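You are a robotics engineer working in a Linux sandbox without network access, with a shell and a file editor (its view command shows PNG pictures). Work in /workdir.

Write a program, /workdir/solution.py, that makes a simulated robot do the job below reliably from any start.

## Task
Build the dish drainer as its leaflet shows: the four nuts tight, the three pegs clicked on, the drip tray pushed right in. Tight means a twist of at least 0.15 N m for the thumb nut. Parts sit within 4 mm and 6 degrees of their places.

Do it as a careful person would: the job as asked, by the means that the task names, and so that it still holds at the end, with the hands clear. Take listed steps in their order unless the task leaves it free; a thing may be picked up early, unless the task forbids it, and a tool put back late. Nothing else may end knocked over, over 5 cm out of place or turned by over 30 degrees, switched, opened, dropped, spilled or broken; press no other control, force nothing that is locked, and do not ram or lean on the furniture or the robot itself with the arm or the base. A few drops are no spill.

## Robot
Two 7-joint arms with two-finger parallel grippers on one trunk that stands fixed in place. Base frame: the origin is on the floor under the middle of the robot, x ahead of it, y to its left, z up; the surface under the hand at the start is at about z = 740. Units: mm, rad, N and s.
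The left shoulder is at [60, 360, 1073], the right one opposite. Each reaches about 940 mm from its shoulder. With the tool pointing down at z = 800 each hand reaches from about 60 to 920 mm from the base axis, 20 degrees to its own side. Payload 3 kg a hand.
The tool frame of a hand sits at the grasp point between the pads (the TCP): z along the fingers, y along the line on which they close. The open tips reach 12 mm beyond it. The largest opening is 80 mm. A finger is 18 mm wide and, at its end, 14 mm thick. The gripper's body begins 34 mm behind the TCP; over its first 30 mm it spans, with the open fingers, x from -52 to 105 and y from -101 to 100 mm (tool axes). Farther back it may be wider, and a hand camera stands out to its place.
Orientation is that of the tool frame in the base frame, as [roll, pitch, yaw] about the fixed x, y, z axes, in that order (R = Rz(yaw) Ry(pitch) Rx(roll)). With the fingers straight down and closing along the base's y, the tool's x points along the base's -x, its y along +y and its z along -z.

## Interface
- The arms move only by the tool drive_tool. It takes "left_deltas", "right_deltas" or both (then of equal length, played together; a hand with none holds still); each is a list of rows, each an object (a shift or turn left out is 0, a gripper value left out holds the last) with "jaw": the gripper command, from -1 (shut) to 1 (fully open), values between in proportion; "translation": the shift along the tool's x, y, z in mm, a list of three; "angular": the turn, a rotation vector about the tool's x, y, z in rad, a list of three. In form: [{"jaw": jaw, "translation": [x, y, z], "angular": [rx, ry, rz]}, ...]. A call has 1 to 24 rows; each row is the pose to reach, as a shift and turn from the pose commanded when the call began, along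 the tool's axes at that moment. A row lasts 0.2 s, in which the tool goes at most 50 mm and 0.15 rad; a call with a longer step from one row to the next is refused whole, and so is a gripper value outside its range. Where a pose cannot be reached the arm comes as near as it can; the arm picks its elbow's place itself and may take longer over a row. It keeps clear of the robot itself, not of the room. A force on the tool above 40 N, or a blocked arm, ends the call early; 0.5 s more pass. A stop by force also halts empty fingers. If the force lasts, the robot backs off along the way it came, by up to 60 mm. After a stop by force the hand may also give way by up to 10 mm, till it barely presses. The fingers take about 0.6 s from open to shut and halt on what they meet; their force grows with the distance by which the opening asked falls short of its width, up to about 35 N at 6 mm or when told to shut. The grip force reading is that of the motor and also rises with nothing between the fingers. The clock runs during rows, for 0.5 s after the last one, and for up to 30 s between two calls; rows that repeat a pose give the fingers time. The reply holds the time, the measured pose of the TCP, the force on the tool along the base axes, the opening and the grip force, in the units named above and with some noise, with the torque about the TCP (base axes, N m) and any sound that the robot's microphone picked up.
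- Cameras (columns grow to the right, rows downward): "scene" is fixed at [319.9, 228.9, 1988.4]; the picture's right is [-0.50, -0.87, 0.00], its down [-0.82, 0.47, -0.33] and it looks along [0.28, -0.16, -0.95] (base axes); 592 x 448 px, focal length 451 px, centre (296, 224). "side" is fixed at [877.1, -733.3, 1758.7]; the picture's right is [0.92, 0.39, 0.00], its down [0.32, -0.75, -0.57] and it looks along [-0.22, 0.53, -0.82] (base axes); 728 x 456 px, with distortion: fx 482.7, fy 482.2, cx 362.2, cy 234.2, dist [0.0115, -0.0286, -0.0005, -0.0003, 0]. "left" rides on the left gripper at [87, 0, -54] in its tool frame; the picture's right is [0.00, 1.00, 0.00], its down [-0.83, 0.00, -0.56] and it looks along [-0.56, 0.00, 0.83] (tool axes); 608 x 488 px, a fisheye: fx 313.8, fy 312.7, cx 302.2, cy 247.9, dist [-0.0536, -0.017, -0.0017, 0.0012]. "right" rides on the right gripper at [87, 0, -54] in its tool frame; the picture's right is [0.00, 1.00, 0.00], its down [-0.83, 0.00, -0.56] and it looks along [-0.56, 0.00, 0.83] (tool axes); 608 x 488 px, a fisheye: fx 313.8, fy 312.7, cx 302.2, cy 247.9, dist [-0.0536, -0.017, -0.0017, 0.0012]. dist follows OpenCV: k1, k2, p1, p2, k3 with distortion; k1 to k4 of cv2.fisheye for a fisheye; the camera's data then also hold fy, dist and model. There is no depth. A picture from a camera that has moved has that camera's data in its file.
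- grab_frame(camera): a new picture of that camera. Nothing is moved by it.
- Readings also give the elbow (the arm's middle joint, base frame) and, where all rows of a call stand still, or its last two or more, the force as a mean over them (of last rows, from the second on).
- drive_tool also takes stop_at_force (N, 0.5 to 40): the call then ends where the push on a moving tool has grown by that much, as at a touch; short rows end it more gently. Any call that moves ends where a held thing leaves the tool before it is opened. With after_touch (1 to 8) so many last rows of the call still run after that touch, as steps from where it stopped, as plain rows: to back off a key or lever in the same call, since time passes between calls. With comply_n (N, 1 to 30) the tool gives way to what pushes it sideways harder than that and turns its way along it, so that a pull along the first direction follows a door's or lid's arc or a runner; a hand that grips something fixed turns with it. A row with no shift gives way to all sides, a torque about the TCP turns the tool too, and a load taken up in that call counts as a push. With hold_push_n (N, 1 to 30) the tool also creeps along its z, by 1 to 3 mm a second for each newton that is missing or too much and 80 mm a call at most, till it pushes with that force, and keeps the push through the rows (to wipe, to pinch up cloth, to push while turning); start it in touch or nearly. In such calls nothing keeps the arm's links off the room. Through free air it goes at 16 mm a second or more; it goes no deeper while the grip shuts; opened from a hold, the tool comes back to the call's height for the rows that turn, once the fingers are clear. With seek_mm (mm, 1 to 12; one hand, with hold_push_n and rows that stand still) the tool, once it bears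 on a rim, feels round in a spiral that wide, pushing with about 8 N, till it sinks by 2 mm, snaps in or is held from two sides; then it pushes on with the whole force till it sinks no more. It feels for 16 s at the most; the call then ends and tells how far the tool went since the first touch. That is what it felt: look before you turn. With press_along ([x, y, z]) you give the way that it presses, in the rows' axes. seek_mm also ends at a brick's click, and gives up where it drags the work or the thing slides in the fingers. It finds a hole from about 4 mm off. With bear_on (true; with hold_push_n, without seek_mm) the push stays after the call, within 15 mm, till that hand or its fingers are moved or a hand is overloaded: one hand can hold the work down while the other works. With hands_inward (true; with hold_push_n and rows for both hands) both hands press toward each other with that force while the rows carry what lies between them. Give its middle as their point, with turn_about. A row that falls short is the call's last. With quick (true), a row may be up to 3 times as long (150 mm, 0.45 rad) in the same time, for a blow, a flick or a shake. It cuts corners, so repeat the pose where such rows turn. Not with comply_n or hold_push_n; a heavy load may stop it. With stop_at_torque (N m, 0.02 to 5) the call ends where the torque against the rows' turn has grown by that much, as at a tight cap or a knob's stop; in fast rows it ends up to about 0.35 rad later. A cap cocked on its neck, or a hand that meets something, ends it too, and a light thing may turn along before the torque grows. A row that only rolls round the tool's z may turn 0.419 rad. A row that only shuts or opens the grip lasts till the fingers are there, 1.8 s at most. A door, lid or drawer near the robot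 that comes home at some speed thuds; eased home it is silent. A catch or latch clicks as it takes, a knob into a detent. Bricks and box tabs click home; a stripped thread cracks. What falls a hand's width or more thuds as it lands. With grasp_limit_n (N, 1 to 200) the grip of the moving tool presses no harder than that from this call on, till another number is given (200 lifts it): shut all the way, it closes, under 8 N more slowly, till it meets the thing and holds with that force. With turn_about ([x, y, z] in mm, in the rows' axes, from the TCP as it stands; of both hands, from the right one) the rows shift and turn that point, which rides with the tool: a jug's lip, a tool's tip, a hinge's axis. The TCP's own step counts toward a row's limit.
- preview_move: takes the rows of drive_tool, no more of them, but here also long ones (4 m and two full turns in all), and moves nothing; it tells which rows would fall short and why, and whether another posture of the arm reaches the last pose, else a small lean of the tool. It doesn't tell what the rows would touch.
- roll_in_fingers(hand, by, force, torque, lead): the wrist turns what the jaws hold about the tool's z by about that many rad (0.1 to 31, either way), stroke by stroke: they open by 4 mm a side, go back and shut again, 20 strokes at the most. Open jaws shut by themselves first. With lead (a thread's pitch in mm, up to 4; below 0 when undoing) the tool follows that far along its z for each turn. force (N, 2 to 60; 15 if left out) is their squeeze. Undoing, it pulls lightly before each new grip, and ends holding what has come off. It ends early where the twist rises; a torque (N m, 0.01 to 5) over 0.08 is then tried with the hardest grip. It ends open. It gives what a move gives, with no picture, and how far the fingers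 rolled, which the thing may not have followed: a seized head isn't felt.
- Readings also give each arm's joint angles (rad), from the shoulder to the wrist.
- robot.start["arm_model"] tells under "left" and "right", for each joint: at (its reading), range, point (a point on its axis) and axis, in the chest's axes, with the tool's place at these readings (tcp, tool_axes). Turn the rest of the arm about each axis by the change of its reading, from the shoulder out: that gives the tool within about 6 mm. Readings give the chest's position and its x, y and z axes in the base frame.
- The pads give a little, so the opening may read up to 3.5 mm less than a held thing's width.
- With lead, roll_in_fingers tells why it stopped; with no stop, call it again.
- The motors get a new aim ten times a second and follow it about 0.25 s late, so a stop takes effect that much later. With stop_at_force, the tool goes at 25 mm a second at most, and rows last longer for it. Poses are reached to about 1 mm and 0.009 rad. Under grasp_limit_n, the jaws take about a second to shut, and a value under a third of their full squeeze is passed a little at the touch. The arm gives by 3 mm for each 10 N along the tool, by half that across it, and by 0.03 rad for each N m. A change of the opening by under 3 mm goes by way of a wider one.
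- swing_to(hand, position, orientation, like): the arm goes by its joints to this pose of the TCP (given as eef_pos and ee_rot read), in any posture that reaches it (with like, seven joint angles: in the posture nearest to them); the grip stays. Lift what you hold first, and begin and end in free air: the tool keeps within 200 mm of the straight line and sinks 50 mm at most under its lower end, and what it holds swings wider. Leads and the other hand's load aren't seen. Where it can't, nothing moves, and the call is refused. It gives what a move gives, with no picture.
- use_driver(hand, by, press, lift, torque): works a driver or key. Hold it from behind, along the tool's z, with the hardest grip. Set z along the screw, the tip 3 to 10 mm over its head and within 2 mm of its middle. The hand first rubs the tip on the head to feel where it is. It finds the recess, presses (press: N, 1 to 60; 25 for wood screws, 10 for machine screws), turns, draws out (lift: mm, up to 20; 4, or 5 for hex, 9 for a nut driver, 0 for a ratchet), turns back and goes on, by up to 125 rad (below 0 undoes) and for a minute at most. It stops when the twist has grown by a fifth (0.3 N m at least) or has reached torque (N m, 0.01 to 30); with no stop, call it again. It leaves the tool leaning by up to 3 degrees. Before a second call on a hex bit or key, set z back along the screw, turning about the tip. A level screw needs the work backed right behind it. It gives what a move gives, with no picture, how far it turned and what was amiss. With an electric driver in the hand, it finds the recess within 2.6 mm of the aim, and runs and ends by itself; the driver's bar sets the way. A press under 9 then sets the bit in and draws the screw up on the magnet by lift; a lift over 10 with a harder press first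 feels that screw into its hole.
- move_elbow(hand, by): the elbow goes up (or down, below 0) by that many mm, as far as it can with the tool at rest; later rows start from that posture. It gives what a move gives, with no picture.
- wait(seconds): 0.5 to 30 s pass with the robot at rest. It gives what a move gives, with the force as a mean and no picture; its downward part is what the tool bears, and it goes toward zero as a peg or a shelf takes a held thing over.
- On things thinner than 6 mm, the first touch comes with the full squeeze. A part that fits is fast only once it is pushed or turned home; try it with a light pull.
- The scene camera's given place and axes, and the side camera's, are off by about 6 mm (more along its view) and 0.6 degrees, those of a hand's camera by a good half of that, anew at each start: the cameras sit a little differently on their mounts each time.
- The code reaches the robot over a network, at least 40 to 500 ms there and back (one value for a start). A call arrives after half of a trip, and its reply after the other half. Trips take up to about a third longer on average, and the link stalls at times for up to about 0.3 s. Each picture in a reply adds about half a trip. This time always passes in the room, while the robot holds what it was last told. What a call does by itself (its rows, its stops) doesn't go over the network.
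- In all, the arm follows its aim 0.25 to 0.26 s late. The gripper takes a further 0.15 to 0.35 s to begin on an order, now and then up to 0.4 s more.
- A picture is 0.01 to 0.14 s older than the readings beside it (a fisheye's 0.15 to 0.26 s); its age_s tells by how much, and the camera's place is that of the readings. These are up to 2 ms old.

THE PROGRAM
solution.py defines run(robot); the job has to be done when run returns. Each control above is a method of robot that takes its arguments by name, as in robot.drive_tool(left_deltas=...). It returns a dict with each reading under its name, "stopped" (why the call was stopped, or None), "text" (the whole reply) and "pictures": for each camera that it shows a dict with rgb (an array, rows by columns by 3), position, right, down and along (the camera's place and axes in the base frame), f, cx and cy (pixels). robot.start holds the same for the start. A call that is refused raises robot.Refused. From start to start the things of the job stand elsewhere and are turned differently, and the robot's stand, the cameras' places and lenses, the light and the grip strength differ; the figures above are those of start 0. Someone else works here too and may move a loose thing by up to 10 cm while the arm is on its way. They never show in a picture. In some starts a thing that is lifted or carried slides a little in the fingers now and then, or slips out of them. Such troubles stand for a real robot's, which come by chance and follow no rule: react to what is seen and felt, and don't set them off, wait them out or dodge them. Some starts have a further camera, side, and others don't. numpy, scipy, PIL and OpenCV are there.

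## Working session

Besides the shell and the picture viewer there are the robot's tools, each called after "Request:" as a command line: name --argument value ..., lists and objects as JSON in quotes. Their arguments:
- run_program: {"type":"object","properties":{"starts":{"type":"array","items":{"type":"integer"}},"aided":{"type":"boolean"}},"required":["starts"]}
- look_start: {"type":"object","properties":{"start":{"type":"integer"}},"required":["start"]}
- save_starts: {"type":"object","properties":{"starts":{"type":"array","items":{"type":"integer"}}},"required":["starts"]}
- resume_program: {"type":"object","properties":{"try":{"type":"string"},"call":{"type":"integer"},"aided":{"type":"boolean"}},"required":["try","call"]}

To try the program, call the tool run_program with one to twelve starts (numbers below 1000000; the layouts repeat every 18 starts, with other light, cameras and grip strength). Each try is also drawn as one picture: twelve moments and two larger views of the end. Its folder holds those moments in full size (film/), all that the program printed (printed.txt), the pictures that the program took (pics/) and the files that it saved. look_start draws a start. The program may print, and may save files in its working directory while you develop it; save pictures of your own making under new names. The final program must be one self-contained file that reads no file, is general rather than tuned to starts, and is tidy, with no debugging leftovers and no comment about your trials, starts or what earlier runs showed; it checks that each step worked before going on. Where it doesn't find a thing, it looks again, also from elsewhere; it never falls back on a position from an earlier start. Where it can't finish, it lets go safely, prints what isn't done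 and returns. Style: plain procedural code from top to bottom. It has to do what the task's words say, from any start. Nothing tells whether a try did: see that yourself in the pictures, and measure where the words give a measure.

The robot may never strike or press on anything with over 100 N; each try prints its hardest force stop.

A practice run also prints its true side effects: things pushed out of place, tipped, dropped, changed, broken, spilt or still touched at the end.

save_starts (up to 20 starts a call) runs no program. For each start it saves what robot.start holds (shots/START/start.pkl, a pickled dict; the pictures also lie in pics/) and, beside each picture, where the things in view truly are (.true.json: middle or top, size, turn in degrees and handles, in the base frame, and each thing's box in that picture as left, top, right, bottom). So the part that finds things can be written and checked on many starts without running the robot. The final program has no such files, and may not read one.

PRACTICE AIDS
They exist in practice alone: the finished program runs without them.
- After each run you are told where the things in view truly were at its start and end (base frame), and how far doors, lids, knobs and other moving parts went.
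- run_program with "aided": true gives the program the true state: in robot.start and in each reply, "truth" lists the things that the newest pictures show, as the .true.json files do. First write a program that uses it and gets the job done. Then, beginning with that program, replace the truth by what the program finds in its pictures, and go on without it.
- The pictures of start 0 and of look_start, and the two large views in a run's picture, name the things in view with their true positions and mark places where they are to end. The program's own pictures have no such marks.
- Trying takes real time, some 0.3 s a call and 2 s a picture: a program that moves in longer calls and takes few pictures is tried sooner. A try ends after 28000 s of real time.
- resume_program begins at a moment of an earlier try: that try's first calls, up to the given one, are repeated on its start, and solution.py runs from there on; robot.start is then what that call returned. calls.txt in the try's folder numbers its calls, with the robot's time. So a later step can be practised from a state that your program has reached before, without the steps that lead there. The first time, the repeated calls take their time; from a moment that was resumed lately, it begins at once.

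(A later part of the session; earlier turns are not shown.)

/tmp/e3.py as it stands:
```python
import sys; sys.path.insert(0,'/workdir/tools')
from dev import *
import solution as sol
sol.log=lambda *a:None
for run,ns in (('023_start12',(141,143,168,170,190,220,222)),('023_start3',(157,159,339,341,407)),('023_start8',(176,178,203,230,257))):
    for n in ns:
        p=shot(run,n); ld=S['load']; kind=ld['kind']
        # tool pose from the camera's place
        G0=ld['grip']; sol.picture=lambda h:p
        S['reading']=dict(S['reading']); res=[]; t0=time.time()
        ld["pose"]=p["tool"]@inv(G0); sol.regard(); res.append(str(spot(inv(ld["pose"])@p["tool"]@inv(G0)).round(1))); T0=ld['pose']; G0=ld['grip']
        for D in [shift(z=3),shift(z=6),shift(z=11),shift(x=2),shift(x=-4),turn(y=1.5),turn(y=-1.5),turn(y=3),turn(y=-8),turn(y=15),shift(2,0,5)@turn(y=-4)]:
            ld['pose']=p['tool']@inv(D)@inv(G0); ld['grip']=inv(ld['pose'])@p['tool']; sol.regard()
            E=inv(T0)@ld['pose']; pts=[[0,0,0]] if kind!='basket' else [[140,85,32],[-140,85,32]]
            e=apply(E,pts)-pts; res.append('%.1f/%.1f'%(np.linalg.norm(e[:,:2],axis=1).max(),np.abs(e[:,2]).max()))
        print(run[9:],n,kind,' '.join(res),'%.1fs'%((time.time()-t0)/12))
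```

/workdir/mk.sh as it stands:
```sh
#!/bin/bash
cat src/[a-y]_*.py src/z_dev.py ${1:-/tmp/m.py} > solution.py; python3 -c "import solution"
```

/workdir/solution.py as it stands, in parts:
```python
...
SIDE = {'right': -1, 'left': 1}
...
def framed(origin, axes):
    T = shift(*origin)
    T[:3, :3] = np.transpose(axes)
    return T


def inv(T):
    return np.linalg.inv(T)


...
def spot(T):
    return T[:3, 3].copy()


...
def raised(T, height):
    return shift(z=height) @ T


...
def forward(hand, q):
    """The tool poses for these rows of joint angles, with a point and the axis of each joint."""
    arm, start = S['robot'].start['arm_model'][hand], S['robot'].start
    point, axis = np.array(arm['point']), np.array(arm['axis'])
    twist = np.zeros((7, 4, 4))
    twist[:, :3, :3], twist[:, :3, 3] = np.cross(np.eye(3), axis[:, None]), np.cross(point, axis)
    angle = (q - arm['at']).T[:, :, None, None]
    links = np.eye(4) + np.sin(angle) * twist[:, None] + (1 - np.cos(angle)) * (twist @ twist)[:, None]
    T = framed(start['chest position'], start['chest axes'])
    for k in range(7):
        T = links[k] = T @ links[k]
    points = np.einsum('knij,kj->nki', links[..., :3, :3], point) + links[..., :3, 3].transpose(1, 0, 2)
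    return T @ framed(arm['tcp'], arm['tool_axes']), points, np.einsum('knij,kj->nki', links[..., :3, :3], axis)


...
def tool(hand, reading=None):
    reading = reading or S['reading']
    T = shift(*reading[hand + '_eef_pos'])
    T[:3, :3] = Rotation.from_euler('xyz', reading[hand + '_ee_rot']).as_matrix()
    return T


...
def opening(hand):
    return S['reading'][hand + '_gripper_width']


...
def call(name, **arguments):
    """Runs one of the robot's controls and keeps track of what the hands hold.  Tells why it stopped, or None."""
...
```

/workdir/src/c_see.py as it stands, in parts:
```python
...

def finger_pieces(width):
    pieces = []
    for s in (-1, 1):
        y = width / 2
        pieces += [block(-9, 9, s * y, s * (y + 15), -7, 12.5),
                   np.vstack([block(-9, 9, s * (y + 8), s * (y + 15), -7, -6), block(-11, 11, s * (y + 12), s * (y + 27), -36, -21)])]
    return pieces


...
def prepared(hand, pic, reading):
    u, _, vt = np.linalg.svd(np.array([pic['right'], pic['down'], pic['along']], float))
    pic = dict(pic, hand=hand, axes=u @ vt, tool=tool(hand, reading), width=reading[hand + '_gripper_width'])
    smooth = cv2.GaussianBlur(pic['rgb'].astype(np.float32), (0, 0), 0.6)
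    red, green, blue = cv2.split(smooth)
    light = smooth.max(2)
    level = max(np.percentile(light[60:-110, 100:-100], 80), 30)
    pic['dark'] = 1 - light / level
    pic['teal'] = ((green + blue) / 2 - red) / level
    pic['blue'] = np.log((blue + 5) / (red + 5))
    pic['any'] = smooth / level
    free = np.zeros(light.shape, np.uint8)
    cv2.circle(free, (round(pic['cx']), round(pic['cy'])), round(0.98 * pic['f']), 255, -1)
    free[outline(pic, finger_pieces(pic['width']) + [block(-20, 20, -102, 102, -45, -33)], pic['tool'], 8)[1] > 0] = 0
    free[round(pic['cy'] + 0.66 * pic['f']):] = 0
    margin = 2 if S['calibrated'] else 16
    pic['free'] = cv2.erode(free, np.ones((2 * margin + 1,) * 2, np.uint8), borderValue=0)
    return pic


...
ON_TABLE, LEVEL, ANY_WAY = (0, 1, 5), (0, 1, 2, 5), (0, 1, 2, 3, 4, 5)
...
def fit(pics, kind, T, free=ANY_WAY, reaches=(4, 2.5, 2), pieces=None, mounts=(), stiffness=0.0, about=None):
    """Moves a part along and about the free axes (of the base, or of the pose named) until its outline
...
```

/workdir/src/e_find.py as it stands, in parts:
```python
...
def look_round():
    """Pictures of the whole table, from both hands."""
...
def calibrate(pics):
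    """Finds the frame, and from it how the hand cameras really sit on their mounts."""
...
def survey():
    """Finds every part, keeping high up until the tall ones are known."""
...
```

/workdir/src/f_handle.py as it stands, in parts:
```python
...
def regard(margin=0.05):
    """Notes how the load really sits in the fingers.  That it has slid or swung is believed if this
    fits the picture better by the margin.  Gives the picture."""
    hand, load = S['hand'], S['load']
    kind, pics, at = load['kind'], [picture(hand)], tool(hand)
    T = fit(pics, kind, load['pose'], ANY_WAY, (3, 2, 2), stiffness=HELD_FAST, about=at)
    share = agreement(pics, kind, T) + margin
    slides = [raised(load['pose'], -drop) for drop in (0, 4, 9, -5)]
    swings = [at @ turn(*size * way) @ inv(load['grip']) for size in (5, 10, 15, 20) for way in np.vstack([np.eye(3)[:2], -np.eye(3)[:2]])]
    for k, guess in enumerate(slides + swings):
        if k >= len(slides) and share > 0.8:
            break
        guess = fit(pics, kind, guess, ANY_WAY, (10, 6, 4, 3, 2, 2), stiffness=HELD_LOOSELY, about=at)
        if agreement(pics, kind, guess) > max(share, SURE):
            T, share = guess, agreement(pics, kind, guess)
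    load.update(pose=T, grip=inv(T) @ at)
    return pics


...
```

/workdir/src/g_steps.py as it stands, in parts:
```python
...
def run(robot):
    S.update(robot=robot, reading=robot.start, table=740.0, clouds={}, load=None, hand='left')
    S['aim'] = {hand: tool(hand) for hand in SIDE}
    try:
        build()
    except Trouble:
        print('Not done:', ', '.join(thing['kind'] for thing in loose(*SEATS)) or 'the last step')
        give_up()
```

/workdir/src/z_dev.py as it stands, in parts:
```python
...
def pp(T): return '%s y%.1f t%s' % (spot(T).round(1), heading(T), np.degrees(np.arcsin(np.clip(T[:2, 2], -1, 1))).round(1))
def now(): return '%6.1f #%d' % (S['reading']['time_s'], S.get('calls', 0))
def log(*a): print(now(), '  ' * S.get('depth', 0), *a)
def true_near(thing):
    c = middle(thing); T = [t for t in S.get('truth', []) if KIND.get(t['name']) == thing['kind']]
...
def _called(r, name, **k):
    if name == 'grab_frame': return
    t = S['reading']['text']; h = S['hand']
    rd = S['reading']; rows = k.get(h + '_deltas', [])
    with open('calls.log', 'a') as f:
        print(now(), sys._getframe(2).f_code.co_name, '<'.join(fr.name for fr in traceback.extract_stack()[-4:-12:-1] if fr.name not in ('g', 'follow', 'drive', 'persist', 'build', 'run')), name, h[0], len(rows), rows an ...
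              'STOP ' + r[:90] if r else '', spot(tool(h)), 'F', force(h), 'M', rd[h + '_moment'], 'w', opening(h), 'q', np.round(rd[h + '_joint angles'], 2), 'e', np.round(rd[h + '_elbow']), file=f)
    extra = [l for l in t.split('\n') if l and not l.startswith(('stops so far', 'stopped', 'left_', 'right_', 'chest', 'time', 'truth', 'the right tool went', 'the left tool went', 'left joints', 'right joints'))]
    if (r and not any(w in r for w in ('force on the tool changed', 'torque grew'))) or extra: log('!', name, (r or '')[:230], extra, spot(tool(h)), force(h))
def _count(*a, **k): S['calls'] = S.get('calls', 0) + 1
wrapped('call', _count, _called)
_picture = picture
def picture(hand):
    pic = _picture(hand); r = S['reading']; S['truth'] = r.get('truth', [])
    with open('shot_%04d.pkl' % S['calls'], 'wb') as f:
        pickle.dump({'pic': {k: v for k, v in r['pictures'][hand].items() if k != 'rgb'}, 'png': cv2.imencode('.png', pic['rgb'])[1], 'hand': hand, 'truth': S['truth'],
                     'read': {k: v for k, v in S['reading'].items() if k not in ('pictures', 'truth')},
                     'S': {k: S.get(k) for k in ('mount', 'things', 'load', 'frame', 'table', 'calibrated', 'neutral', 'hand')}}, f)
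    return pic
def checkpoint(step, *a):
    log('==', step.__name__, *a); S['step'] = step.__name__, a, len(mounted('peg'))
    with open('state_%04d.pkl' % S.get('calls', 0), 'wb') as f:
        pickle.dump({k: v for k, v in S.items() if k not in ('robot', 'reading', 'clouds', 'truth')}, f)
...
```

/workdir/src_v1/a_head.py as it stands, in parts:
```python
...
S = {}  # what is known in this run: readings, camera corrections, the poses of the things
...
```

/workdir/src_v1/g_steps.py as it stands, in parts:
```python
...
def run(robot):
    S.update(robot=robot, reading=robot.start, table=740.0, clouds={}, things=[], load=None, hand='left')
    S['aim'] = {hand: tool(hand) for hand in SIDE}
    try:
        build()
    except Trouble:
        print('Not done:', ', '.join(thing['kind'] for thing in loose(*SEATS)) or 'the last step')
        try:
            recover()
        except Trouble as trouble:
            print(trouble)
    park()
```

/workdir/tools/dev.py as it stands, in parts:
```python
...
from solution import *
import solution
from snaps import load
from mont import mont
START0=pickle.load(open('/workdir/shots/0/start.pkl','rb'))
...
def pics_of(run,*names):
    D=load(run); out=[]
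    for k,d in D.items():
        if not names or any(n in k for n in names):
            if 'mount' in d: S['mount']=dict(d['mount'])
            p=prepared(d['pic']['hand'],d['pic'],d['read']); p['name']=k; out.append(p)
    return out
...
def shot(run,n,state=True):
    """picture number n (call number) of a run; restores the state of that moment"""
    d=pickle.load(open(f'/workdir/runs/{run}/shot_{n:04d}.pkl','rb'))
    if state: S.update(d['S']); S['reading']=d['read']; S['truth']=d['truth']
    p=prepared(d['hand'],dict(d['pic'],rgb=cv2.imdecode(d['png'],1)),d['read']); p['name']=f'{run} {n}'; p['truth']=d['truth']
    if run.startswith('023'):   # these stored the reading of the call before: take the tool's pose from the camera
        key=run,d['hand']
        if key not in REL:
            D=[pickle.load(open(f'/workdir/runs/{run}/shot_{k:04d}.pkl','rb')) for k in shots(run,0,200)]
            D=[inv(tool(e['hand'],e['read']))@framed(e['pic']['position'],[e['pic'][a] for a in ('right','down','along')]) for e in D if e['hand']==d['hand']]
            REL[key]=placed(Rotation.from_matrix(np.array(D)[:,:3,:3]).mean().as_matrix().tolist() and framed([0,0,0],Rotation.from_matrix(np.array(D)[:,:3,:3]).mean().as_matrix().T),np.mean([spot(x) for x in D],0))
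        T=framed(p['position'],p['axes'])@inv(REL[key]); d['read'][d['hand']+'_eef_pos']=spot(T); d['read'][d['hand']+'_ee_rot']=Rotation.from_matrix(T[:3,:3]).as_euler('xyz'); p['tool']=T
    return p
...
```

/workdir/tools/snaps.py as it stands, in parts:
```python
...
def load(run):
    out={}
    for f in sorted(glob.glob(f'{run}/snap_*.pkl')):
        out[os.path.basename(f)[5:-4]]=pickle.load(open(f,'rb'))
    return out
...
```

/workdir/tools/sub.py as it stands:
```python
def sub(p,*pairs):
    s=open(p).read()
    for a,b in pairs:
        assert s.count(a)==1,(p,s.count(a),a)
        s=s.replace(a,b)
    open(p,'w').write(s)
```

Request:
run_program --starts '[12,3,1,6]' --aided true

```text
start 12: the program crashed; ended at 0 s after 0 calls; force stops 0; side effects: none; picture: runs/024_start12/film.png
truly, at the start (base frame, mm): drainer frame middle [502.0, -79.0, 776.0], turned -22.0 degrees; drainer drip tray middle [383.0, 348.0, 760.0], turned -92.0 degrees; square post middle [641.0, -340.0, 831.0], turned -90.0 degrees; square post middle [640.0, -430.0, 831.0], turned -90.0 degrees; square post middle [721.0, -340.0, 831.0], turned -90.0 degrees; square post middle [720.0, -430.0, 831.0], turned -90.0 degrees; upper basket middle [624.0, 340.0, 774.0], turned -92.0 degrees; drainer cutlery cup middle [523.0, -349.0, 798.0], turned 154.0 degrees; thumb nut middle [337.0, -292.0, 757.0], turned -147.0 degrees; thumb nut middle [322.0, -405.0, 757.0], turned -170.0 degrees; thumb nut middle [391.0, -450.0, 757.0], turned -177.0 degrees; thumb nut middle [448.0, -595.0, 749.0], turned -39.0 degrees; glass peg middle [425.0, -354.0, 779.0], turned -164.0 degrees; glass peg middle [445.0, -432.0, 779.0], turned 44.0 degrees; glass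 peg middle [507.0, -461.0, 779.0], turned -176.0 degrees; parts board middle [540.0, -409.0, 759.0], turned -90.0 degrees
truly, at the end (base frame, mm): drainer frame middle [502.0, -79.0, 776.0], turned -22.0 degrees; drainer drip tray middle [383.0, 348.0, 760.0], turned -92.0 degrees; square post middle [641.0, -340.0, 831.0], turned -90.0 degrees; square post middle [640.0, -430.0, 831.0], turned -90.0 degrees; square post middle [721.0, -340.0, 831.0], turned -90.0 degrees; square post middle [720.0, -430.0, 831.0], turned -90.0 degrees; upper basket middle [624.0, 340.0, 774.0], turned -92.0 degrees; drainer cutlery cup middle [523.0, -349.0, 798.0], turned 154.0 degrees; thumb nut middle [337.0, -292.0, 757.0], turned -147.0 degrees; thumb nut middle [322.0, -405.0, 757.0], turned -170.0 degrees; thumb nut middle [391.0, -450.0, 757.0], turned -177.0 degrees; thumb nut middle [448.0, -595.0, 749.0], turned -39.0 degrees; glass peg middle [425.0, -354.0, 779.0], turned -164.0 degrees; glass peg middle [445.0, -432.0, 779.0], turned 44.0 degrees; glass peg middle [507.0, -461.0, 779.0], turned -176.0 degrees; parts board middle [540.0, -409.0, 759.0], turned -90.0 degrees
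   0.0 #0  == survey
Traceback (most recent call last):
  File "solution.py", line 1651, in run
    build()
    ~~~~~^^
  File "solution.py", line 1630, in build
    persist(survey)
    ~~~~~~~^^^^^^^^
  File "solution.py", line 1679, in g
    if before: before(*a, **k)
               ~~~~~~^^^^^^^^^
  File "solution.py", line 1706, in checkpoint
    log('==', step.__name__, *a); S['step'] = step.__name__, a, len(mounted('peg'))
                                                                    ~~~~~~~^^^^^^^
  File "solution.py", line 990, in mounted
    return [thing for thing in S['things'] if 'seat' in thing and (thing['kind'] in kinds or not kinds)]
                               ~^^^^^^^^^^
KeyError: 'things'

start 3: the program crashed; ended at 0 s after 0 calls; force stops 0; side effects: none; picture: runs/024_start3/film.png
truly, at the start (base frame, mm): drainer frame middle [578.0, -35.0, 776.0], turned 26.0 degrees; drainer drip tray middle [454.0, 377.0, 760.0], turned -85.0 degrees; square post middle [689.0, -295.0, 831.0], turned -90.0 degrees; square post middle [689.0, -385.0, 831.0], turned -90.0 degrees; square post middle [769.0, -295.0, 831.0], turned -90.0 degrees; square post middle [769.0, -385.0, 831.0], turned -90.0 degrees; upper basket middle [694.0, 397.0, 774.0], turned -85.0 degrees; drainer cutlery cup middle [669.0, -464.0, 798.0], turned -3.0 degrees; thumb nut middle [377.0, -276.0, 757.0], turned 175.0 degrees; thumb nut middle [389.0, -329.0, 757.0], turned -32.0 degrees; thumb nut middle [317.0, -305.0, 749.0], turned -75.0 degrees; thumb nut middle [393.0, -398.0, 757.0], turned 98.0 degrees; glass peg middle [504.0, -253.0, 779.0], turned -75.0 degrees; glass peg middle [489.0, -360.0, 779.0], turned -90.0 degrees;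 glass peg middle [513.0, -422.0, 779.0], turned -117.0 degrees; parts board middle [589.0, -365.0, 759.0], turned -90.0 degrees
truly, at the end (base frame, mm): drainer frame middle [578.0, -35.0, 776.0], turned 26.0 degrees; drainer drip tray middle [454.0, 377.0, 760.0], turned -85.0 degrees; square post middle [689.0, -295.0, 831.0], turned -90.0 degrees; square post middle [689.0, -385.0, 831.0], turned -90.0 degrees; square post middle [769.0, -295.0, 831.0], turned -90.0 degrees; square post middle [769.0, -385.0, 831.0], turned -90.0 degrees; upper basket middle [694.0, 397.0, 774.0], turned -85.0 degrees; drainer cutlery cup middle [669.0, -464.0, 798.0], turned -3.0 degrees; thumb nut middle [377.0, -276.0, 757.0], turned 175.0 degrees; thumb nut middle [389.0, -329.0, 757.0], turned -32.0 degrees; thumb nut middle [317.0, -305.0, 749.0], turned -75.0 degrees; thumb nut middle [393.0, -398.0, 757.0], turned 98.0 degrees; glass peg middle [504.0, -253.0, 779.0], turned -75.0 degrees; glass peg middle [489.0, -360.0, 779.0], turned -90.0 degrees; glass peg middle [513.0, -422.0, 779.0], turned -117.0 degrees; parts board middle [589.0, -365.0, 759.0], turned -90.0 degrees
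   0.0 #0  == survey
Traceback (most recent call last):
  File "solution.py", line 1651, in run
    build()
    ~~~~~^^
  File "solution.py", line 1630, in build
    persist(survey)
    ~~~~~~~^^^^^^^^
  File "solution.py", line 1679, in g
    if before: before(*a, **k)
               ~~~~~~^^^^^^^^^
  File "solution.py", line 1706, in checkpoint
    log('==', step.__name__, *a); S['step'] = step.__name__, a, len(mounted('peg'))
                                                                    ~~~~~~~^^^^^^^
  File "solution.py", line 990, in mounted
    return [thing for thing in S['things'] if 'seat' in thing and (thing['kind'] in kinds or not kinds)]
                               ~^^^^^^^^^^
KeyError: 'things'

start 1: the program crashed; ended at 0 s after 0 calls; force stops 0; side effects: none; picture: runs/024_start1/film.png
truly, at the start (base frame, mm): drainer frame middle [579.0, -3.0, 776.0], turned -13.0 degrees; drainer drip tray middle [450.0, 382.0, 760.0], turned -175.0 degrees; square post middle [689.0, -245.0, 831.0], turned -90.0 degrees; square post middle [689.0, -335.0, 831.0], turned -90.0 degrees; square post middle [769.0, -245.0, 831.0], turned -90.0 degrees; square post middle [769.0, -335.0, 831.0], turned -90.0 degrees; upper basket middle [699.0, 413.0, 774.0], turned -89.0 degrees; drainer cutlery cup middle [615.0, -283.0, 798.0], turned 130.0 degrees; thumb nut middle [399.0, -262.0, 757.0], turned 88.0 degrees; thumb nut middle [331.0, -300.0, 749.0], turned 85.0 degrees; thumb nut middle [441.0, -389.0, 757.0], turned -65.0 degrees; thumb nut middle [531.0, -519.0, 749.0], turned 27.0 degrees; glass peg middle [506.0, -245.0, 779.0], turned 178.0 degrees; glass peg middle [516.0, -304.0, 779.0], turned 77.0 degrees; glass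 peg middle [497.0, -363.0, 779.0], turned 5.0 degrees; parts board middle [589.0, -315.0, 759.0], turned -90.0 degrees
truly, at the end (base frame, mm): drainer frame middle [579.0, -3.0, 776.0], turned -13.0 degrees; drainer drip tray middle [450.0, 382.0, 760.0], turned -175.0 degrees; square post middle [689.0, -245.0, 831.0], turned -90.0 degrees; square post middle [689.0, -335.0, 831.0], turned -90.0 degrees; square post middle [769.0, -245.0, 831.0], turned -90.0 degrees; square post middle [769.0, -335.0, 831.0], turned -90.0 degrees; upper basket middle [699.0, 413.0, 774.0], turned -89.0 degrees; drainer cutlery cup middle [615.0, -283.0, 798.0], turned 130.0 degrees; thumb nut middle [399.0, -262.0, 757.0], turned 88.0 degrees; thumb nut middle [331.0, -300.0, 749.0], turned 85.0 degrees; thumb nut middle [441.0, -389.0, 757.0], turned -65.0 degrees; thumb nut middle [531.0, -519.0, 749.0], turned 27.0 degrees; glass peg middle [506.0, -245.0, 779.0], turned 178.0 degrees; glass peg middle [516.0, -304.0, 779.0], turned 77.0 degrees; glass peg middle [497.0, -363.0, 779.0], turned 5.0 degrees; parts board middle [589.0, -315.0, 759.0], turned -90.0 degrees
   0.0 #0  == survey
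Traceback (most recent call last):
  File "solution.py", line 1651, in run
    build()
    ~~~~~^^
  File "solution.py", line 1630, in build
    persist(survey)
    ~~~~~~~^^^^^^^^
  File "solution.py", line 1679, in g
    if before: before(*a, **k)
               ~~~~~~^^^^^^^^^
  File "solution.py", line 1706, in checkpoint
    log('==', step.__name__, *a); S['step'] = step.__name__, a, len(mounted('peg'))
                                                                    ~~~~~~~^^^^^^^
  File "solution.py", line 990, in mounted
    return [thing for thing in S['things'] if 'seat' in thing and (thing['kind'] in kinds or not kinds)]
                               ~^^^^^^^^^^
KeyError: 'things'

start 6: the program crashed; ended at 0 s after 0 calls; force stops 0; side effects: none; picture: runs/024_start6/film.png
truly, at the start (base frame, mm): drainer frame middle [538.0, 65.0, 776.0], turned 27.0 degrees; drainer drip tray middle [413.0, 433.0, 760.0], turned -173.0 degrees; square post middle [689.0, -245.0, 831.0], turned -90.0 degrees; square post middle [689.0, -335.0, 831.0], turned -90.0 degrees; square post middle [769.0, -245.0, 831.0], turned -90.0 degrees; square post middle [769.0, -335.0, 831.0], turned -90.0 degrees; upper basket middle [690.0, 435.0, 774.0], turned -95.0 degrees; drainer cutlery cup middle [682.0, -427.0, 798.0], turned -66.0 degrees; thumb nut middle [361.0, -151.0, 749.0], turned -107.0 degrees; thumb nut middle [409.0, -290.0, 757.0], turned -90.0 degrees; thumb nut middle [340.0, -313.0, 749.0], turned -62.0 degrees; thumb nut middle [368.0, -405.0, 757.0], turned -124.0 degrees; glass peg middle [509.0, -143.0, 771.0], turned -83.0 degrees; glass peg middle [475.0, -280.0, 779.0], turned -100.0 degrees; glass peg middle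 [482.0, -400.0, 779.0], turned -12.0 degrees; parts board middle [570.0, 445.0, 744.0], turned -95.0 degrees
truly, at the end (base frame, mm): drainer frame middle [538.0, 65.0, 776.0], turned 27.0 degrees; drainer drip tray middle [413.0, 433.0, 760.0], turned -173.0 degrees; square post middle [689.0, -245.0, 831.0], turned -90.0 degrees; square post middle [689.0, -335.0, 831.0], turned -90.0 degrees; square post middle [769.0, -245.0, 831.0], turned -90.0 degrees; square post middle [769.0, -335.0, 831.0], turned -90.0 degrees; upper basket middle [690.0, 435.0, 774.0], turned -95.0 degrees; drainer cutlery cup middle [682.0, -427.0, 798.0], turned -66.0 degrees; thumb nut middle [361.0, -151.0, 749.0], turned -107.0 degrees; thumb nut middle [409.0, -290.0, 757.0], turned -90.0 degrees; thumb nut middle [340.0, -313.0, 749.0], turned -62.0 degrees; thumb nut middle [368.0, -405.0, 757.0], turned -124.0 degrees; glass peg middle [509.0, -143.0, 771.0], turned -83.0 degrees; glass peg middle [475.0, -280.0, 779.0], turned -100.0 degrees; glass peg middle [482.0, -400.0, 779.0], turned -12.0 degrees; parts board middle [570.0, 445.0, 744.0], turned -95.0 degrees
   0.0 #0  == survey
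Traceback (most recent call last):
  File "solution.py", line 1651, in run
    build()
    ~~~~~^^
  File "solution.py", line 1630, in build
    persist(survey)
    ~~~~~~~^^^^^^^^
  File "solution.py", line 1679, in g
    if before: before(*a, **k)
               ~~~~~~^^^^^^^^^
  File "solution.py", line 1706, in checkpoint
    log('==', step.__name__, *a); S['step'] = step.__name__, a, len(mounted('peg'))
                                                                    ~~~~~~~^^^^^^^
  File "solution.py", line 990, in mounted
    return [thing for thing in S['things'] if 'seat' in thing and (thing['kind'] in kinds or not kinds)]
                               ~^^^^^^^^^^
KeyError: 'things'
```

```bash
cd /workdir; python3 - <<'E'
import sys,re; sys.path.insert(0,'tools')
from sub import sub
sub('src/g_steps.py',("table=740.0, clouds={}, load=None","table=740.0, clouds={}, things=[], load=None"))
sub('src/z_dev.py',
("def log(*a): print(now(), '  ' * S.get('depth', 0), *a)\n",
"""import builtins
def log(*a):
    if 'fake' in sys.argv[0] or '/tmp/' in sys.argv[0]: return builtins.print(now(), '  ' * S.get('depth', 0), *a)
    with open('dev.log', 'a') as f: builtins.print(now(), '  ' * S.get('depth', 0), *a, file=f)
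def print(*a, **k):
    builtins.print(*a, **k)
    if 'file' not in k and 'reading' in S: log('PRINT', *a)
"""))
sub('tools/dev.py',("import solution\n","import solution\nfrom builtins import print\n"))
E
./mk.sh /tmp/m0.py
```

```text
(no output)
```

Request:
run_program --starts '[12,3,1,6]' --aided true

```text
start 12: the program crashed; ended at 6 s after 3 calls; force stops 0; side effects: none; picture: runs/025_start12/film.png
truly, at the start (base frame, mm): drainer frame middle [502.0, -79.0, 776.0], turned -22.0 degrees; drainer drip tray middle [383.0, 348.0, 760.0], turned -92.0 degrees; square post middle [641.0, -340.0, 831.0], turned -90.0 degrees; square post middle [640.0, -430.0, 831.0], turned -90.0 degrees; square post middle [721.0, -340.0, 831.0], turned -90.0 degrees; square post middle [720.0, -430.0, 831.0], turned -90.0 degrees; upper basket middle [624.0, 340.0, 774.0], turned -92.0 degrees; drainer cutlery cup middle [523.0, -349.0, 798.0], turned 154.0 degrees; thumb nut middle [337.0, -292.0, 757.0], turned -147.0 degrees; thumb nut middle [322.0, -405.0, 757.0], turned -170.0 degrees; thumb nut middle [391.0, -450.0, 757.0], turned -177.0 degrees; thumb nut middle [448.0, -595.0, 749.0], turned -39.0 degrees; glass peg middle [425.0, -354.0, 779.0], turned -164.0 degrees; glass peg middle [445.0, -432.0, 779.0], turned 44.0 degrees; glass peg middle [507.0, -461.0, 779.0], turned -176.0 degrees; parts board middle [540.0, -409.0, 759.0], turned -90.0 degrees
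truly, at the end (base frame, mm): drainer frame middle [502.0, -79.0, 776.0], turned -22.0 degrees; drainer drip tray middle [383.0, 348.0, 760.0], turned -92.0 degrees; square post middle [641.0, -340.0, 831.0], turned -90.0 degrees; square post middle [640.0, -430.0, 831.0], turned -90.0 degrees; square post middle [721.0, -340.0, 831.0], turned -90.0 degrees; square post middle [720.0, -430.0, 831.0], turned -90.0 degrees; upper basket middle [624.0, 340.0, 774.0], turned -92.0 degrees; drainer cutlery cup middle [523.0, -349.0, 798.0], turned 154.0 degrees; thumb nut middle [337.0, -292.0, 757.0], turned -147.0 degrees; thumb nut middle [322.0, -405.0, 757.0], turned -170.0 degrees; thumb nut middle [391.0, -450.0, 757.0], turned -177.0 degrees; thumb nut middle [448.0, -595.0, 749.0], turned -39.0 degrees; glass peg middle [425.0, -354.0, 779.0], turned -164.0 degrees; glass peg middle [445.0, -432.0, 779.0], turned 44.0 degrees; glass peg middle [507.0, -461.0, 779.0], turned -176.0 degrees; parts board middle [540.0, -409.0, 759.0], turned -90.0 degrees
Traceback (most recent call last):
  File "solution.py", line 1651, in run
    build()
    ~~~~~^^
  File "solution.py", line 1630, in build
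    persist(survey)
    ~~~~~~~^^^^^^^^
  File "solution.py", line 1687, in g
    try: r = f(*a, **k)
             ~^^^^^^^^^
  File "solution.py", line 1607, in persist
    return step(*arguments)
  File "solution.py", line 971, in survey
    pics = look_round()
  File "solution.py", line 929, in look_round
    pics.append(picture(hand))
                ~~~~~~~^^^^^^
  File "solution.py", line 1705, in picture
    pic = _picture(hand); r = S['reading']; S['truth'] = r.get('truth', [])
  File "solution.py", line 401, in picture
    return prepared(hand, S['reading']['pictures'][hand], S['reading'])
  File "solution.py", line 406, in prepared
    pic = dict(pic, hand=hand, axes=u @ vt, tool=tool(hand, reading), width=reading[hand + '_gripper_width'])
                                                 ~~~~^^^^^^^^^^^^^^^
  File "solution.py", line 545, in tool
    T = shift(*reading[hand + '_eef_pos'])
               ~~~~~~~^^^^^^^^^^^^^^^^^^^
KeyError: 'right_eef_pos'

start 3: the program crashed; ended at 5 s after 3 calls; force stops 0; side effects: none; picture: runs/025_start3/film.png
truly, at the start (base frame, mm): drainer frame middle [578.0, -35.0, 776.0], turned 26.0 degrees; drainer drip tray middle [454.0, 377.0, 760.0], turned -85.0 degrees; square post middle [689.0, -295.0, 831.0], turned -90.0 degrees; square post middle [689.0, -385.0, 831.0], turned -90.0 degrees; square post middle [769.0, -295.0, 831.0], turned -90.0 degrees; square post middle [769.0, -385.0, 831.0], turned -90.0 degrees; upper basket middle [694.0, 397.0, 774.0], turned -85.0 degrees; drainer cutlery cup middle [669.0, -464.0, 798.0], turned -3.0 degrees; thumb nut middle [377.0, -276.0, 757.0], turned 175.0 degrees; thumb nut middle [389.0, -329.0, 757.0], turned -32.0 degrees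; thumb nut middle [317.0, -305.0, 749.0], turned -75.0 degrees; thumb nut middle [393.0, -398.0, 757.0], turned 98.0 degrees; glass peg middle [504.0, -253.0, 779.0], turned -75.0 degrees; glass peg middle [489.0, -360.0, 779.0], turned -90.0 degrees; glass peg middle [513.0, -422.0, 779.0], turned -117.0 degrees; parts board middle [589.0, -365.0, 759.0], turned -90.0 degrees
truly, at the end (base frame, mm): drainer frame middle [578.0, -35.0, 776.0], turned 26.0 degrees; drainer drip tray middle [454.0, 377.0, 760.0], turned -85.0 degrees; square post middle [689.0, -295.0, 831.0], turned -90.0 degrees; square post middle [689.0, -385.0, 831.0], turned -90.0 degrees; square post middle [769.0, -295.0, 831.0], turned -90.0 degrees; square post middle [769.0, -385.0, 831.0], turned -90.0 degrees; upper basket middle [694.0, 397.0, 774.0], turned -85.0 degrees; drainer cutlery cup middle [669.0, -464.0, 798.0], turned -3.0 degrees; thumb nut middle [377.0, -276.0, 757.0], turned 175.0 degrees; thumb nut middle [389.0, -329.0, 757.0], turned -32.0 degrees; thumb nut middle [317.0, -305.0, 749.0], turned -75.0 degrees; thumb nut middle [393.0, -398.0, 757.0], turned 98.0 degrees; glass peg middle [504.0, -253.0, 779.0], turned -75.0 degrees; glass peg middle [489.0, -360.0, 779.0], turned -90.0 degrees; glass peg middle [513.0, -422.0, 779.0], turned -117.0 degrees; parts board middle [589.0, -365.0, 759.0], turned -90.0 degrees
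Traceback (most recent call last):
  File "solution.py", line 1651, in run
    build()
    ~~~~~^^
  File "solution.py", line 1630, in build
    persist(survey)
    ~~~~~~~^^^^^^^^
  File "solution.py", line 1687, in g
    try: r = f(*a, **k)
             ~^^^^^^^^^
  File "solution.py", line 1607, in persist
    return step(*arguments)
  File "solution.py", line 971, in survey
    pics = look_round()
  File "solution.py", line 929, in look_round
    pics.append(picture(hand))
                ~~~~~~~^^^^^^
  File "solution.py", line 1705, in picture
    pic = _picture(hand); r = S['reading']; S['truth'] = r.get('truth', [])
  File "solution.py", line 401, in picture
    return prepared(hand, S['reading']['pictures'][hand], S['reading'])
  File "solution.py", line 406, in prepared
    pic = dict(pic, hand=hand, axes=u @ vt, tool=tool(hand, reading), width=reading[hand + '_gripper_width'])
                                                 ~~~~^^^^^^^^^^^^^^^
  File "solution.py", line 545, in tool
    T = shift(*reading[hand + '_eef_pos'])
               ~~~~~~~^^^^^^^^^^^^^^^^^^^
KeyError: 'right_eef_pos'

start 1: the program crashed; ended at 5 s after 3 calls; force stops 0; side effects: none; picture: runs/025_start1/film.png
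truly, at the start (base frame, mm): drainer frame middle [579.0, -3.0, 776.0], turned -13.0 degrees; drainer drip tray middle [450.0, 382.0, 760.0], turned -175.0 degrees; square post middle [689.0, -245.0, 831.0], turned -90.0 degrees; square post middle [689.0, -335.0, 831.0], turned -90.0 degrees; square post middle [769.0, -245.0, 831.0], turned -90.0 degrees; square post middle [769.0, -335.0, 831.0], turned -90.0 degrees; upper basket middle [699.0, 413.0, 774.0], turned -89.0 degrees; drainer cutlery cup middle [615.0, -283.0, 798.0], turned 130.0 degrees; thumb nut middle [399.0, -262.0, 757.0], turned 88.0 degrees; thumb nut middle [331.0, -300.0, 749.0], turned 85.0 degrees; thumb nut middle [441.0, -389.0, 757.0], turned -65.0 degrees; thumb nut middle [531.0, -519.0, 749.0], turned 27.0 degrees; glass peg middle [506.0, -245.0, 779.0], turned 178.0 degrees; glass peg middle [516.0, -304.0, 779.0], turned 77.0 degrees; glass peg middle [497.0, -363.0, 779.0], turned 5.0 degrees; parts board middle [589.0, -315.0, 759.0], turned -90.0 degrees
truly, at the end (base frame, mm): drainer frame middle [579.0, -3.0, 776.0], turned -13.0 degrees; drainer drip tray middle [450.0, 382.0, 760.0], turned -175.0 degrees; square post middle [689.0, -245.0, 831.0], turned -90.0 degrees; square post middle [689.0, -335.0, 831.0], turned -90.0 degrees; square post middle [769.0, -245.0, 831.0], turned -90.0 degrees; square post middle [769.0, -335.0, 831.0], turned -90.0 degrees; upper basket middle [699.0, 413.0, 774.0], turned -89.0 degrees; drainer cutlery cup middle [615.0, -283.0, 798.0], turned 130.0 degrees; thumb nut middle [399.0, -262.0, 757.0], turned 88.0 degrees; thumb nut middle [331.0, -300.0, 749.0], turned 85.0 degrees; thumb nut middle [441.0, -389.0, 757.0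], turned -65.0 degrees; thumb nut middle [531.0, -519.0, 749.0], turned 27.0 degrees; glass peg middle [506.0, -245.0, 779.0], turned 178.0 degrees; glass peg middle [516.0, -304.0, 779.0], turned 77.0 degrees; glass peg middle [497.0, -363.0, 779.0], turned 5.0 degrees; parts board middle [589.0, -315.0, 759.0], turned -90.0 degrees
Traceback (most recent call last):
  File "solution.py", line 1651, in run
    build()
    ~~~~~^^
  File "solution.py", line 1630, in build
    persist(survey)
    ~~~~~~~^^^^^^^^
  File "solution.py", line 1687, in g
    try: r = f(*a, **k)
             ~^^^^^^^^^
  File "solution.py", line 1607, in persist
    return step(*arguments)
  File "solution.py", line 971, in survey
    pics = look_round()
  File "solution.py", line 929, in look_round
    pics.append(picture(hand))
                ~~~~~~~^^^^^^
  File "solution.py", line 1705, in picture
    pic = _picture(hand); r = S['reading']; S['truth'] = r.get('truth', [])
  File "solution.py", line 401, in picture
    return prepared(hand, S['reading']['pictures'][hand], S['reading'])
  File "solution.py", line 406, in prepared
    pic = dict(pic, hand=hand, axes=u @ vt, tool=tool(hand, reading), width=reading[hand + '_gripper_width'])
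                                                 ~~~~^^^^^^^^^^^^^^^
  File "solution.py", line 545, in tool
    T = shift(*reading[hand + '_eef_pos'])
               ~~~~~~~^^^^^^^^^^^^^^^^^^^
KeyError: 'right_eef_pos'

start 6: the program crashed; ended at 6 s after 3 calls; force stops 0; side effects: none; picture: runs/025_start6/film.png
truly, at the start (base frame, mm): drainer frame middle [538.0, 65.0, 776.0], turned 27.0 degrees; drainer drip tray middle [413.0, 433.0, 760.0], turned -173.0 degrees; square post middle [689.0, -245.0, 831.0], turned -90.0 degrees; square post middle [689.0, -335.0, 831.0], turned -90.0 degrees; square post middle [769.0, -245.0, 831.0], turned -90.0 degrees; square post middle [769.0, -335.0, 831.0], turned -90.0 degrees; upper basket middle [690.0, 435.0, 774.0], turned -95.0 degrees; drainer cutlery cup middle [682.0, -427.0, 798.0], turned -66.0 degrees; thumb nut middle [361.0, -151.0, 749.0], turned -107.0 degrees; thumb nut middle [409.0, -290.0, 757.0], turned -90.0 degrees; thumb nut middle [340.0, -313.0, 749.0], turned -62.0 degrees; thumb nut middle [368.0, -405.0, 757.0], turned -124.0 degrees; glass peg middle [509.0, -143.0, 771.0], turned -83.0 degrees; glass peg middle [475.0, -280.0, 779.0], turned -100.0 degrees; glass peg middle [482.0, -400.0, 779.0], turned -12.0 degrees; parts board middle [570.0, 445.0, 744.0], turned -95.0 degrees
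truly, at the end (base frame, mm): drainer frame middle [538.0, 65.0, 776.0], turned 27.0 degrees; drainer drip tray middle [413.0, 433.0, 760.0], turned -173.0 degrees; square post middle [689.0, -245.0, 831.0], turned -90.0 degrees; square post middle [689.0, -335.0, 831.0], turned -90.0 degrees; square post middle [769.0, -245.0, 831.0], turned -90.0 degrees; square post middle [769.0, -335.0, 831.0], turned -90.0 degrees; upper basket middle [690.0, 435.0, 774.0], turned -95.0 degrees; drainer cutlery cup middle [682.0, -427.0, 798.0], turned -66.0 degrees; thumb nut middle [361.0, -151.0, 749.0], turned -107.0 degrees; thumb nut middle [409.0, -290.0, 757.0], turned -90.0 degrees; thumb nut middle [340.0, -313.0, 749.0], turned -62.0 degrees; thumb nut middle [368.0, -405.0, 757.0], turned -124.0 degrees; glass peg middle [509.0, -143.0, 771.0], turned -83.0 degrees; glass peg middle [475.0, -280.0, 779.0], turned -100.0 degrees; glass peg middle [482.0, -400.0, 779.0], turned -12.0 degrees; parts board middle [589.0, -315.0, 759.0], turned -90.0 degrees
Traceback (most recent call last):
  File "solution.py", line 1651, in run
    build()
    ~~~~~^^
  File "solution.py", line 1630, in build
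    persist(survey)
    ~~~~~~~^^^^^^^^
  File "solution.py", line 1687, in g
    try: r = f(*a, **k)
             ~^^^^^^^^^
  File "solution.py", line 1607, in persist
    return step(*arguments)
  File "solution.py", line 971, in survey
    pics = look_round()
  File "solution.py", line 929, in look_round
    pics.append(picture(hand))
                ~~~~~~~^^^^^^
  File "solution.py", line 1705, in picture
    pic = _picture(hand); r = S['reading']; S['truth'] = r.get('truth', [])
  File "solution.py", line 401, in picture
    return prepared(hand, S['reading']['pictures'][hand], S['reading'])
  File "solution.py", line 406, in prepared
    pic = dict(pic, hand=hand, axes=u @ vt, tool=tool(hand, reading), width=reading[hand + '_gripper_width'])
                                                 ~~~~^^^^^^^^^^^^^^^
  File "solution.py", line 545, in tool
    T = shift(*reading[hand + '_eef_pos'])
               ~~~~~~~^^^^^^^^^^^^^^^^^^^
KeyError: 'right_eef_pos'
```

```bash
cd /workdir; python3 - <<'E'
import sys,re; sys.path.insert(0,'tools')
from sub import sub
sub('src/c_see.py',
("""def picture(hand):
    \"\"\"A picture of this hand's camera, with the tool's pose and the part of it that shows the room.\"\"\"
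    call('grab_frame', camera=hand)
    return prepared(hand, S['reading']['pictures'][hand], S['reading'])


def prepared(hand, pic, reading):
    u, _, vt = np.linalg.svd(np.array([pic['right'], pic['down'], pic['along']], float))
    pic = dict(pic, hand=hand, axes=u @ vt, tool=tool(hand, reading), width=reading[hand + '_gripper_width'])
""","""def camera_pose(pic):
    u, _, vt = np.linalg.svd(np.array([pic['right'], pic['down'], pic['along']], float))
    return framed(pic['position'], u @ vt)


def picture(hand):
    return prepared(hand, S['robot'].grab_frame(camera=hand)['pictures'][hand], opening(hand))


def prepared(hand, pic, width):
    \"\"\"A hand camera's picture with the tool's pose, its colour cues, and the part of it that shows the room.\"\"\"
    pic = dict(pic, hand=hand, axes=camera_pose(pic)[:3, :3].T, tool=camera_pose(pic) @ inv(S['camera'][hand]))
"""),
("finger_pieces(pic['width'])","finger_pieces(width)"))
sub('src/e_find.py',
("""    pics = look_round()
    calibrate(pics)
""","""    start = S['robot'].start
    S['camera'] = {hand: inv(tool(hand, start)) @ camera_pose(start['pictures'][hand]) for hand in SIDE}
    pics = look_round()
    calibrate(pics)
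"""))
sub('src/f_handle.py',
("""    kind, pics, at = load['kind'], [picture(hand)], tool(hand)
    T = fit(pics, kind, load['pose'], ANY_WAY""","""    kind, pics = load['kind'], [picture(hand)]
    at = pics[0]['tool']
    T = fit(pics, kind, at @ inv(load['grip']), ANY_WAY"""),
("slides = [raised(load['pose'], -drop)","slides = [raised(T, -drop)"))
sub('src/z_dev.py',
("""_picture = picture
def picture(hand):
    pic = _picture(hand); r = S['reading']; S['truth'] = r.get('truth', [])
""","""def picture(hand):
    _count(); r = S['robot'].grab_frame(camera=hand); S['truth'] = r.get('truth', [])
    pic = prepared(hand, r['pictures'][hand], opening(hand))
"""),
("    if name == 'grab_frame': return\n",""),
("('mount', 'things',","('camera', 'mount', 'things',"))
s=open('tools/dev.py').read()
a=s.index("    p=prepared(d['hand'],dict"); b=s.index("    return p\ndef shots")
s=s[:a]+"""    if 'camera' not in d['S']: S['camera']={d['hand']:inv(tool(d['hand'],d['read']))@camera_pose(d['pic'])}
    p=prepared(d['hand'],dict(d['pic'],rgb=cv2.imdecode(d['png'],1)),d['read'][d['hand']+'_gripper_width']); p['name']=f'{run} {n}'; p['truth']=d['truth']
"""+s[b:]
s=s.replace("p=prepared(d['pic']['hand'],d['pic'],d['read']);","h=d['pic']['hand']; S['camera']={h:inv(tool(h,d['read']))@camera_pose(d['pic'])}; p=prepared(h,d['pic'],d['read'][h+'_gripper_width']);")
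open('tools/dev.py','w').write(s)
E
./mk.sh /tmp/m0.py; cat > /tmp/e5.py <<'E'
import sys; sys.path.insert(0,'/workdir/tools')
from dev import *
import solution as sol
st=pickle.load(open('shots/12/start.pkl','rb'))
class Rb:
    start=st
    def grab_frame(s,camera): return {'pictures':st['pictures']}
S.update(robot=Rb(),reading=st)
class Stop(Exception): pass
def lr():
    for h in SIDE: print(h,spot(S['camera'][h]),pp(sol.picture(h)['tool']),pp(tool(h)))
    raise Stop
sol.look_round=lr
try: survey()
except Stop: pass
E
python3 /tmp/e5.py; rm -f shot_*.pkl; OMP_NUM_THREADS=1 python3 /tmp/e3.py | head -2
```

```text
right [ 86.3    0.08 -54.2 ] [ 527.1 -429.2 1044.8] y180.0 t[0. 0.] [ 527.1 -429.2 1044.8] y180.0 t[0. 0.]
left [ 86.     0.33 -53.7 ] [ 544.6   14.7 1082.8] y180.0 t[-0. -0.] [ 544.6   14.7 1082.8] y180.0 t[-0. -0.]
12 141 post [-0.6 -0.3 -0.1] 4.0/0.2 4.2/0.6 4.2/0.6 0.5/0.0 4.7/1.6 4.0/0.4 3.9/0.1 4.1/0.4 1.0/6.7 0.1/0.1 3.8/0.3 0.1s
12 143 post [-0.3 -0.3 -0. ] 0.3/0.5 0.2/0.3 0.2/0.4 0.5/0.4 0.6/1.2 0.0/0.0 0.1/0.0 0.0/0.1 12.3/6.4 2.3/5.3 0.4/0.6 0.1s
```

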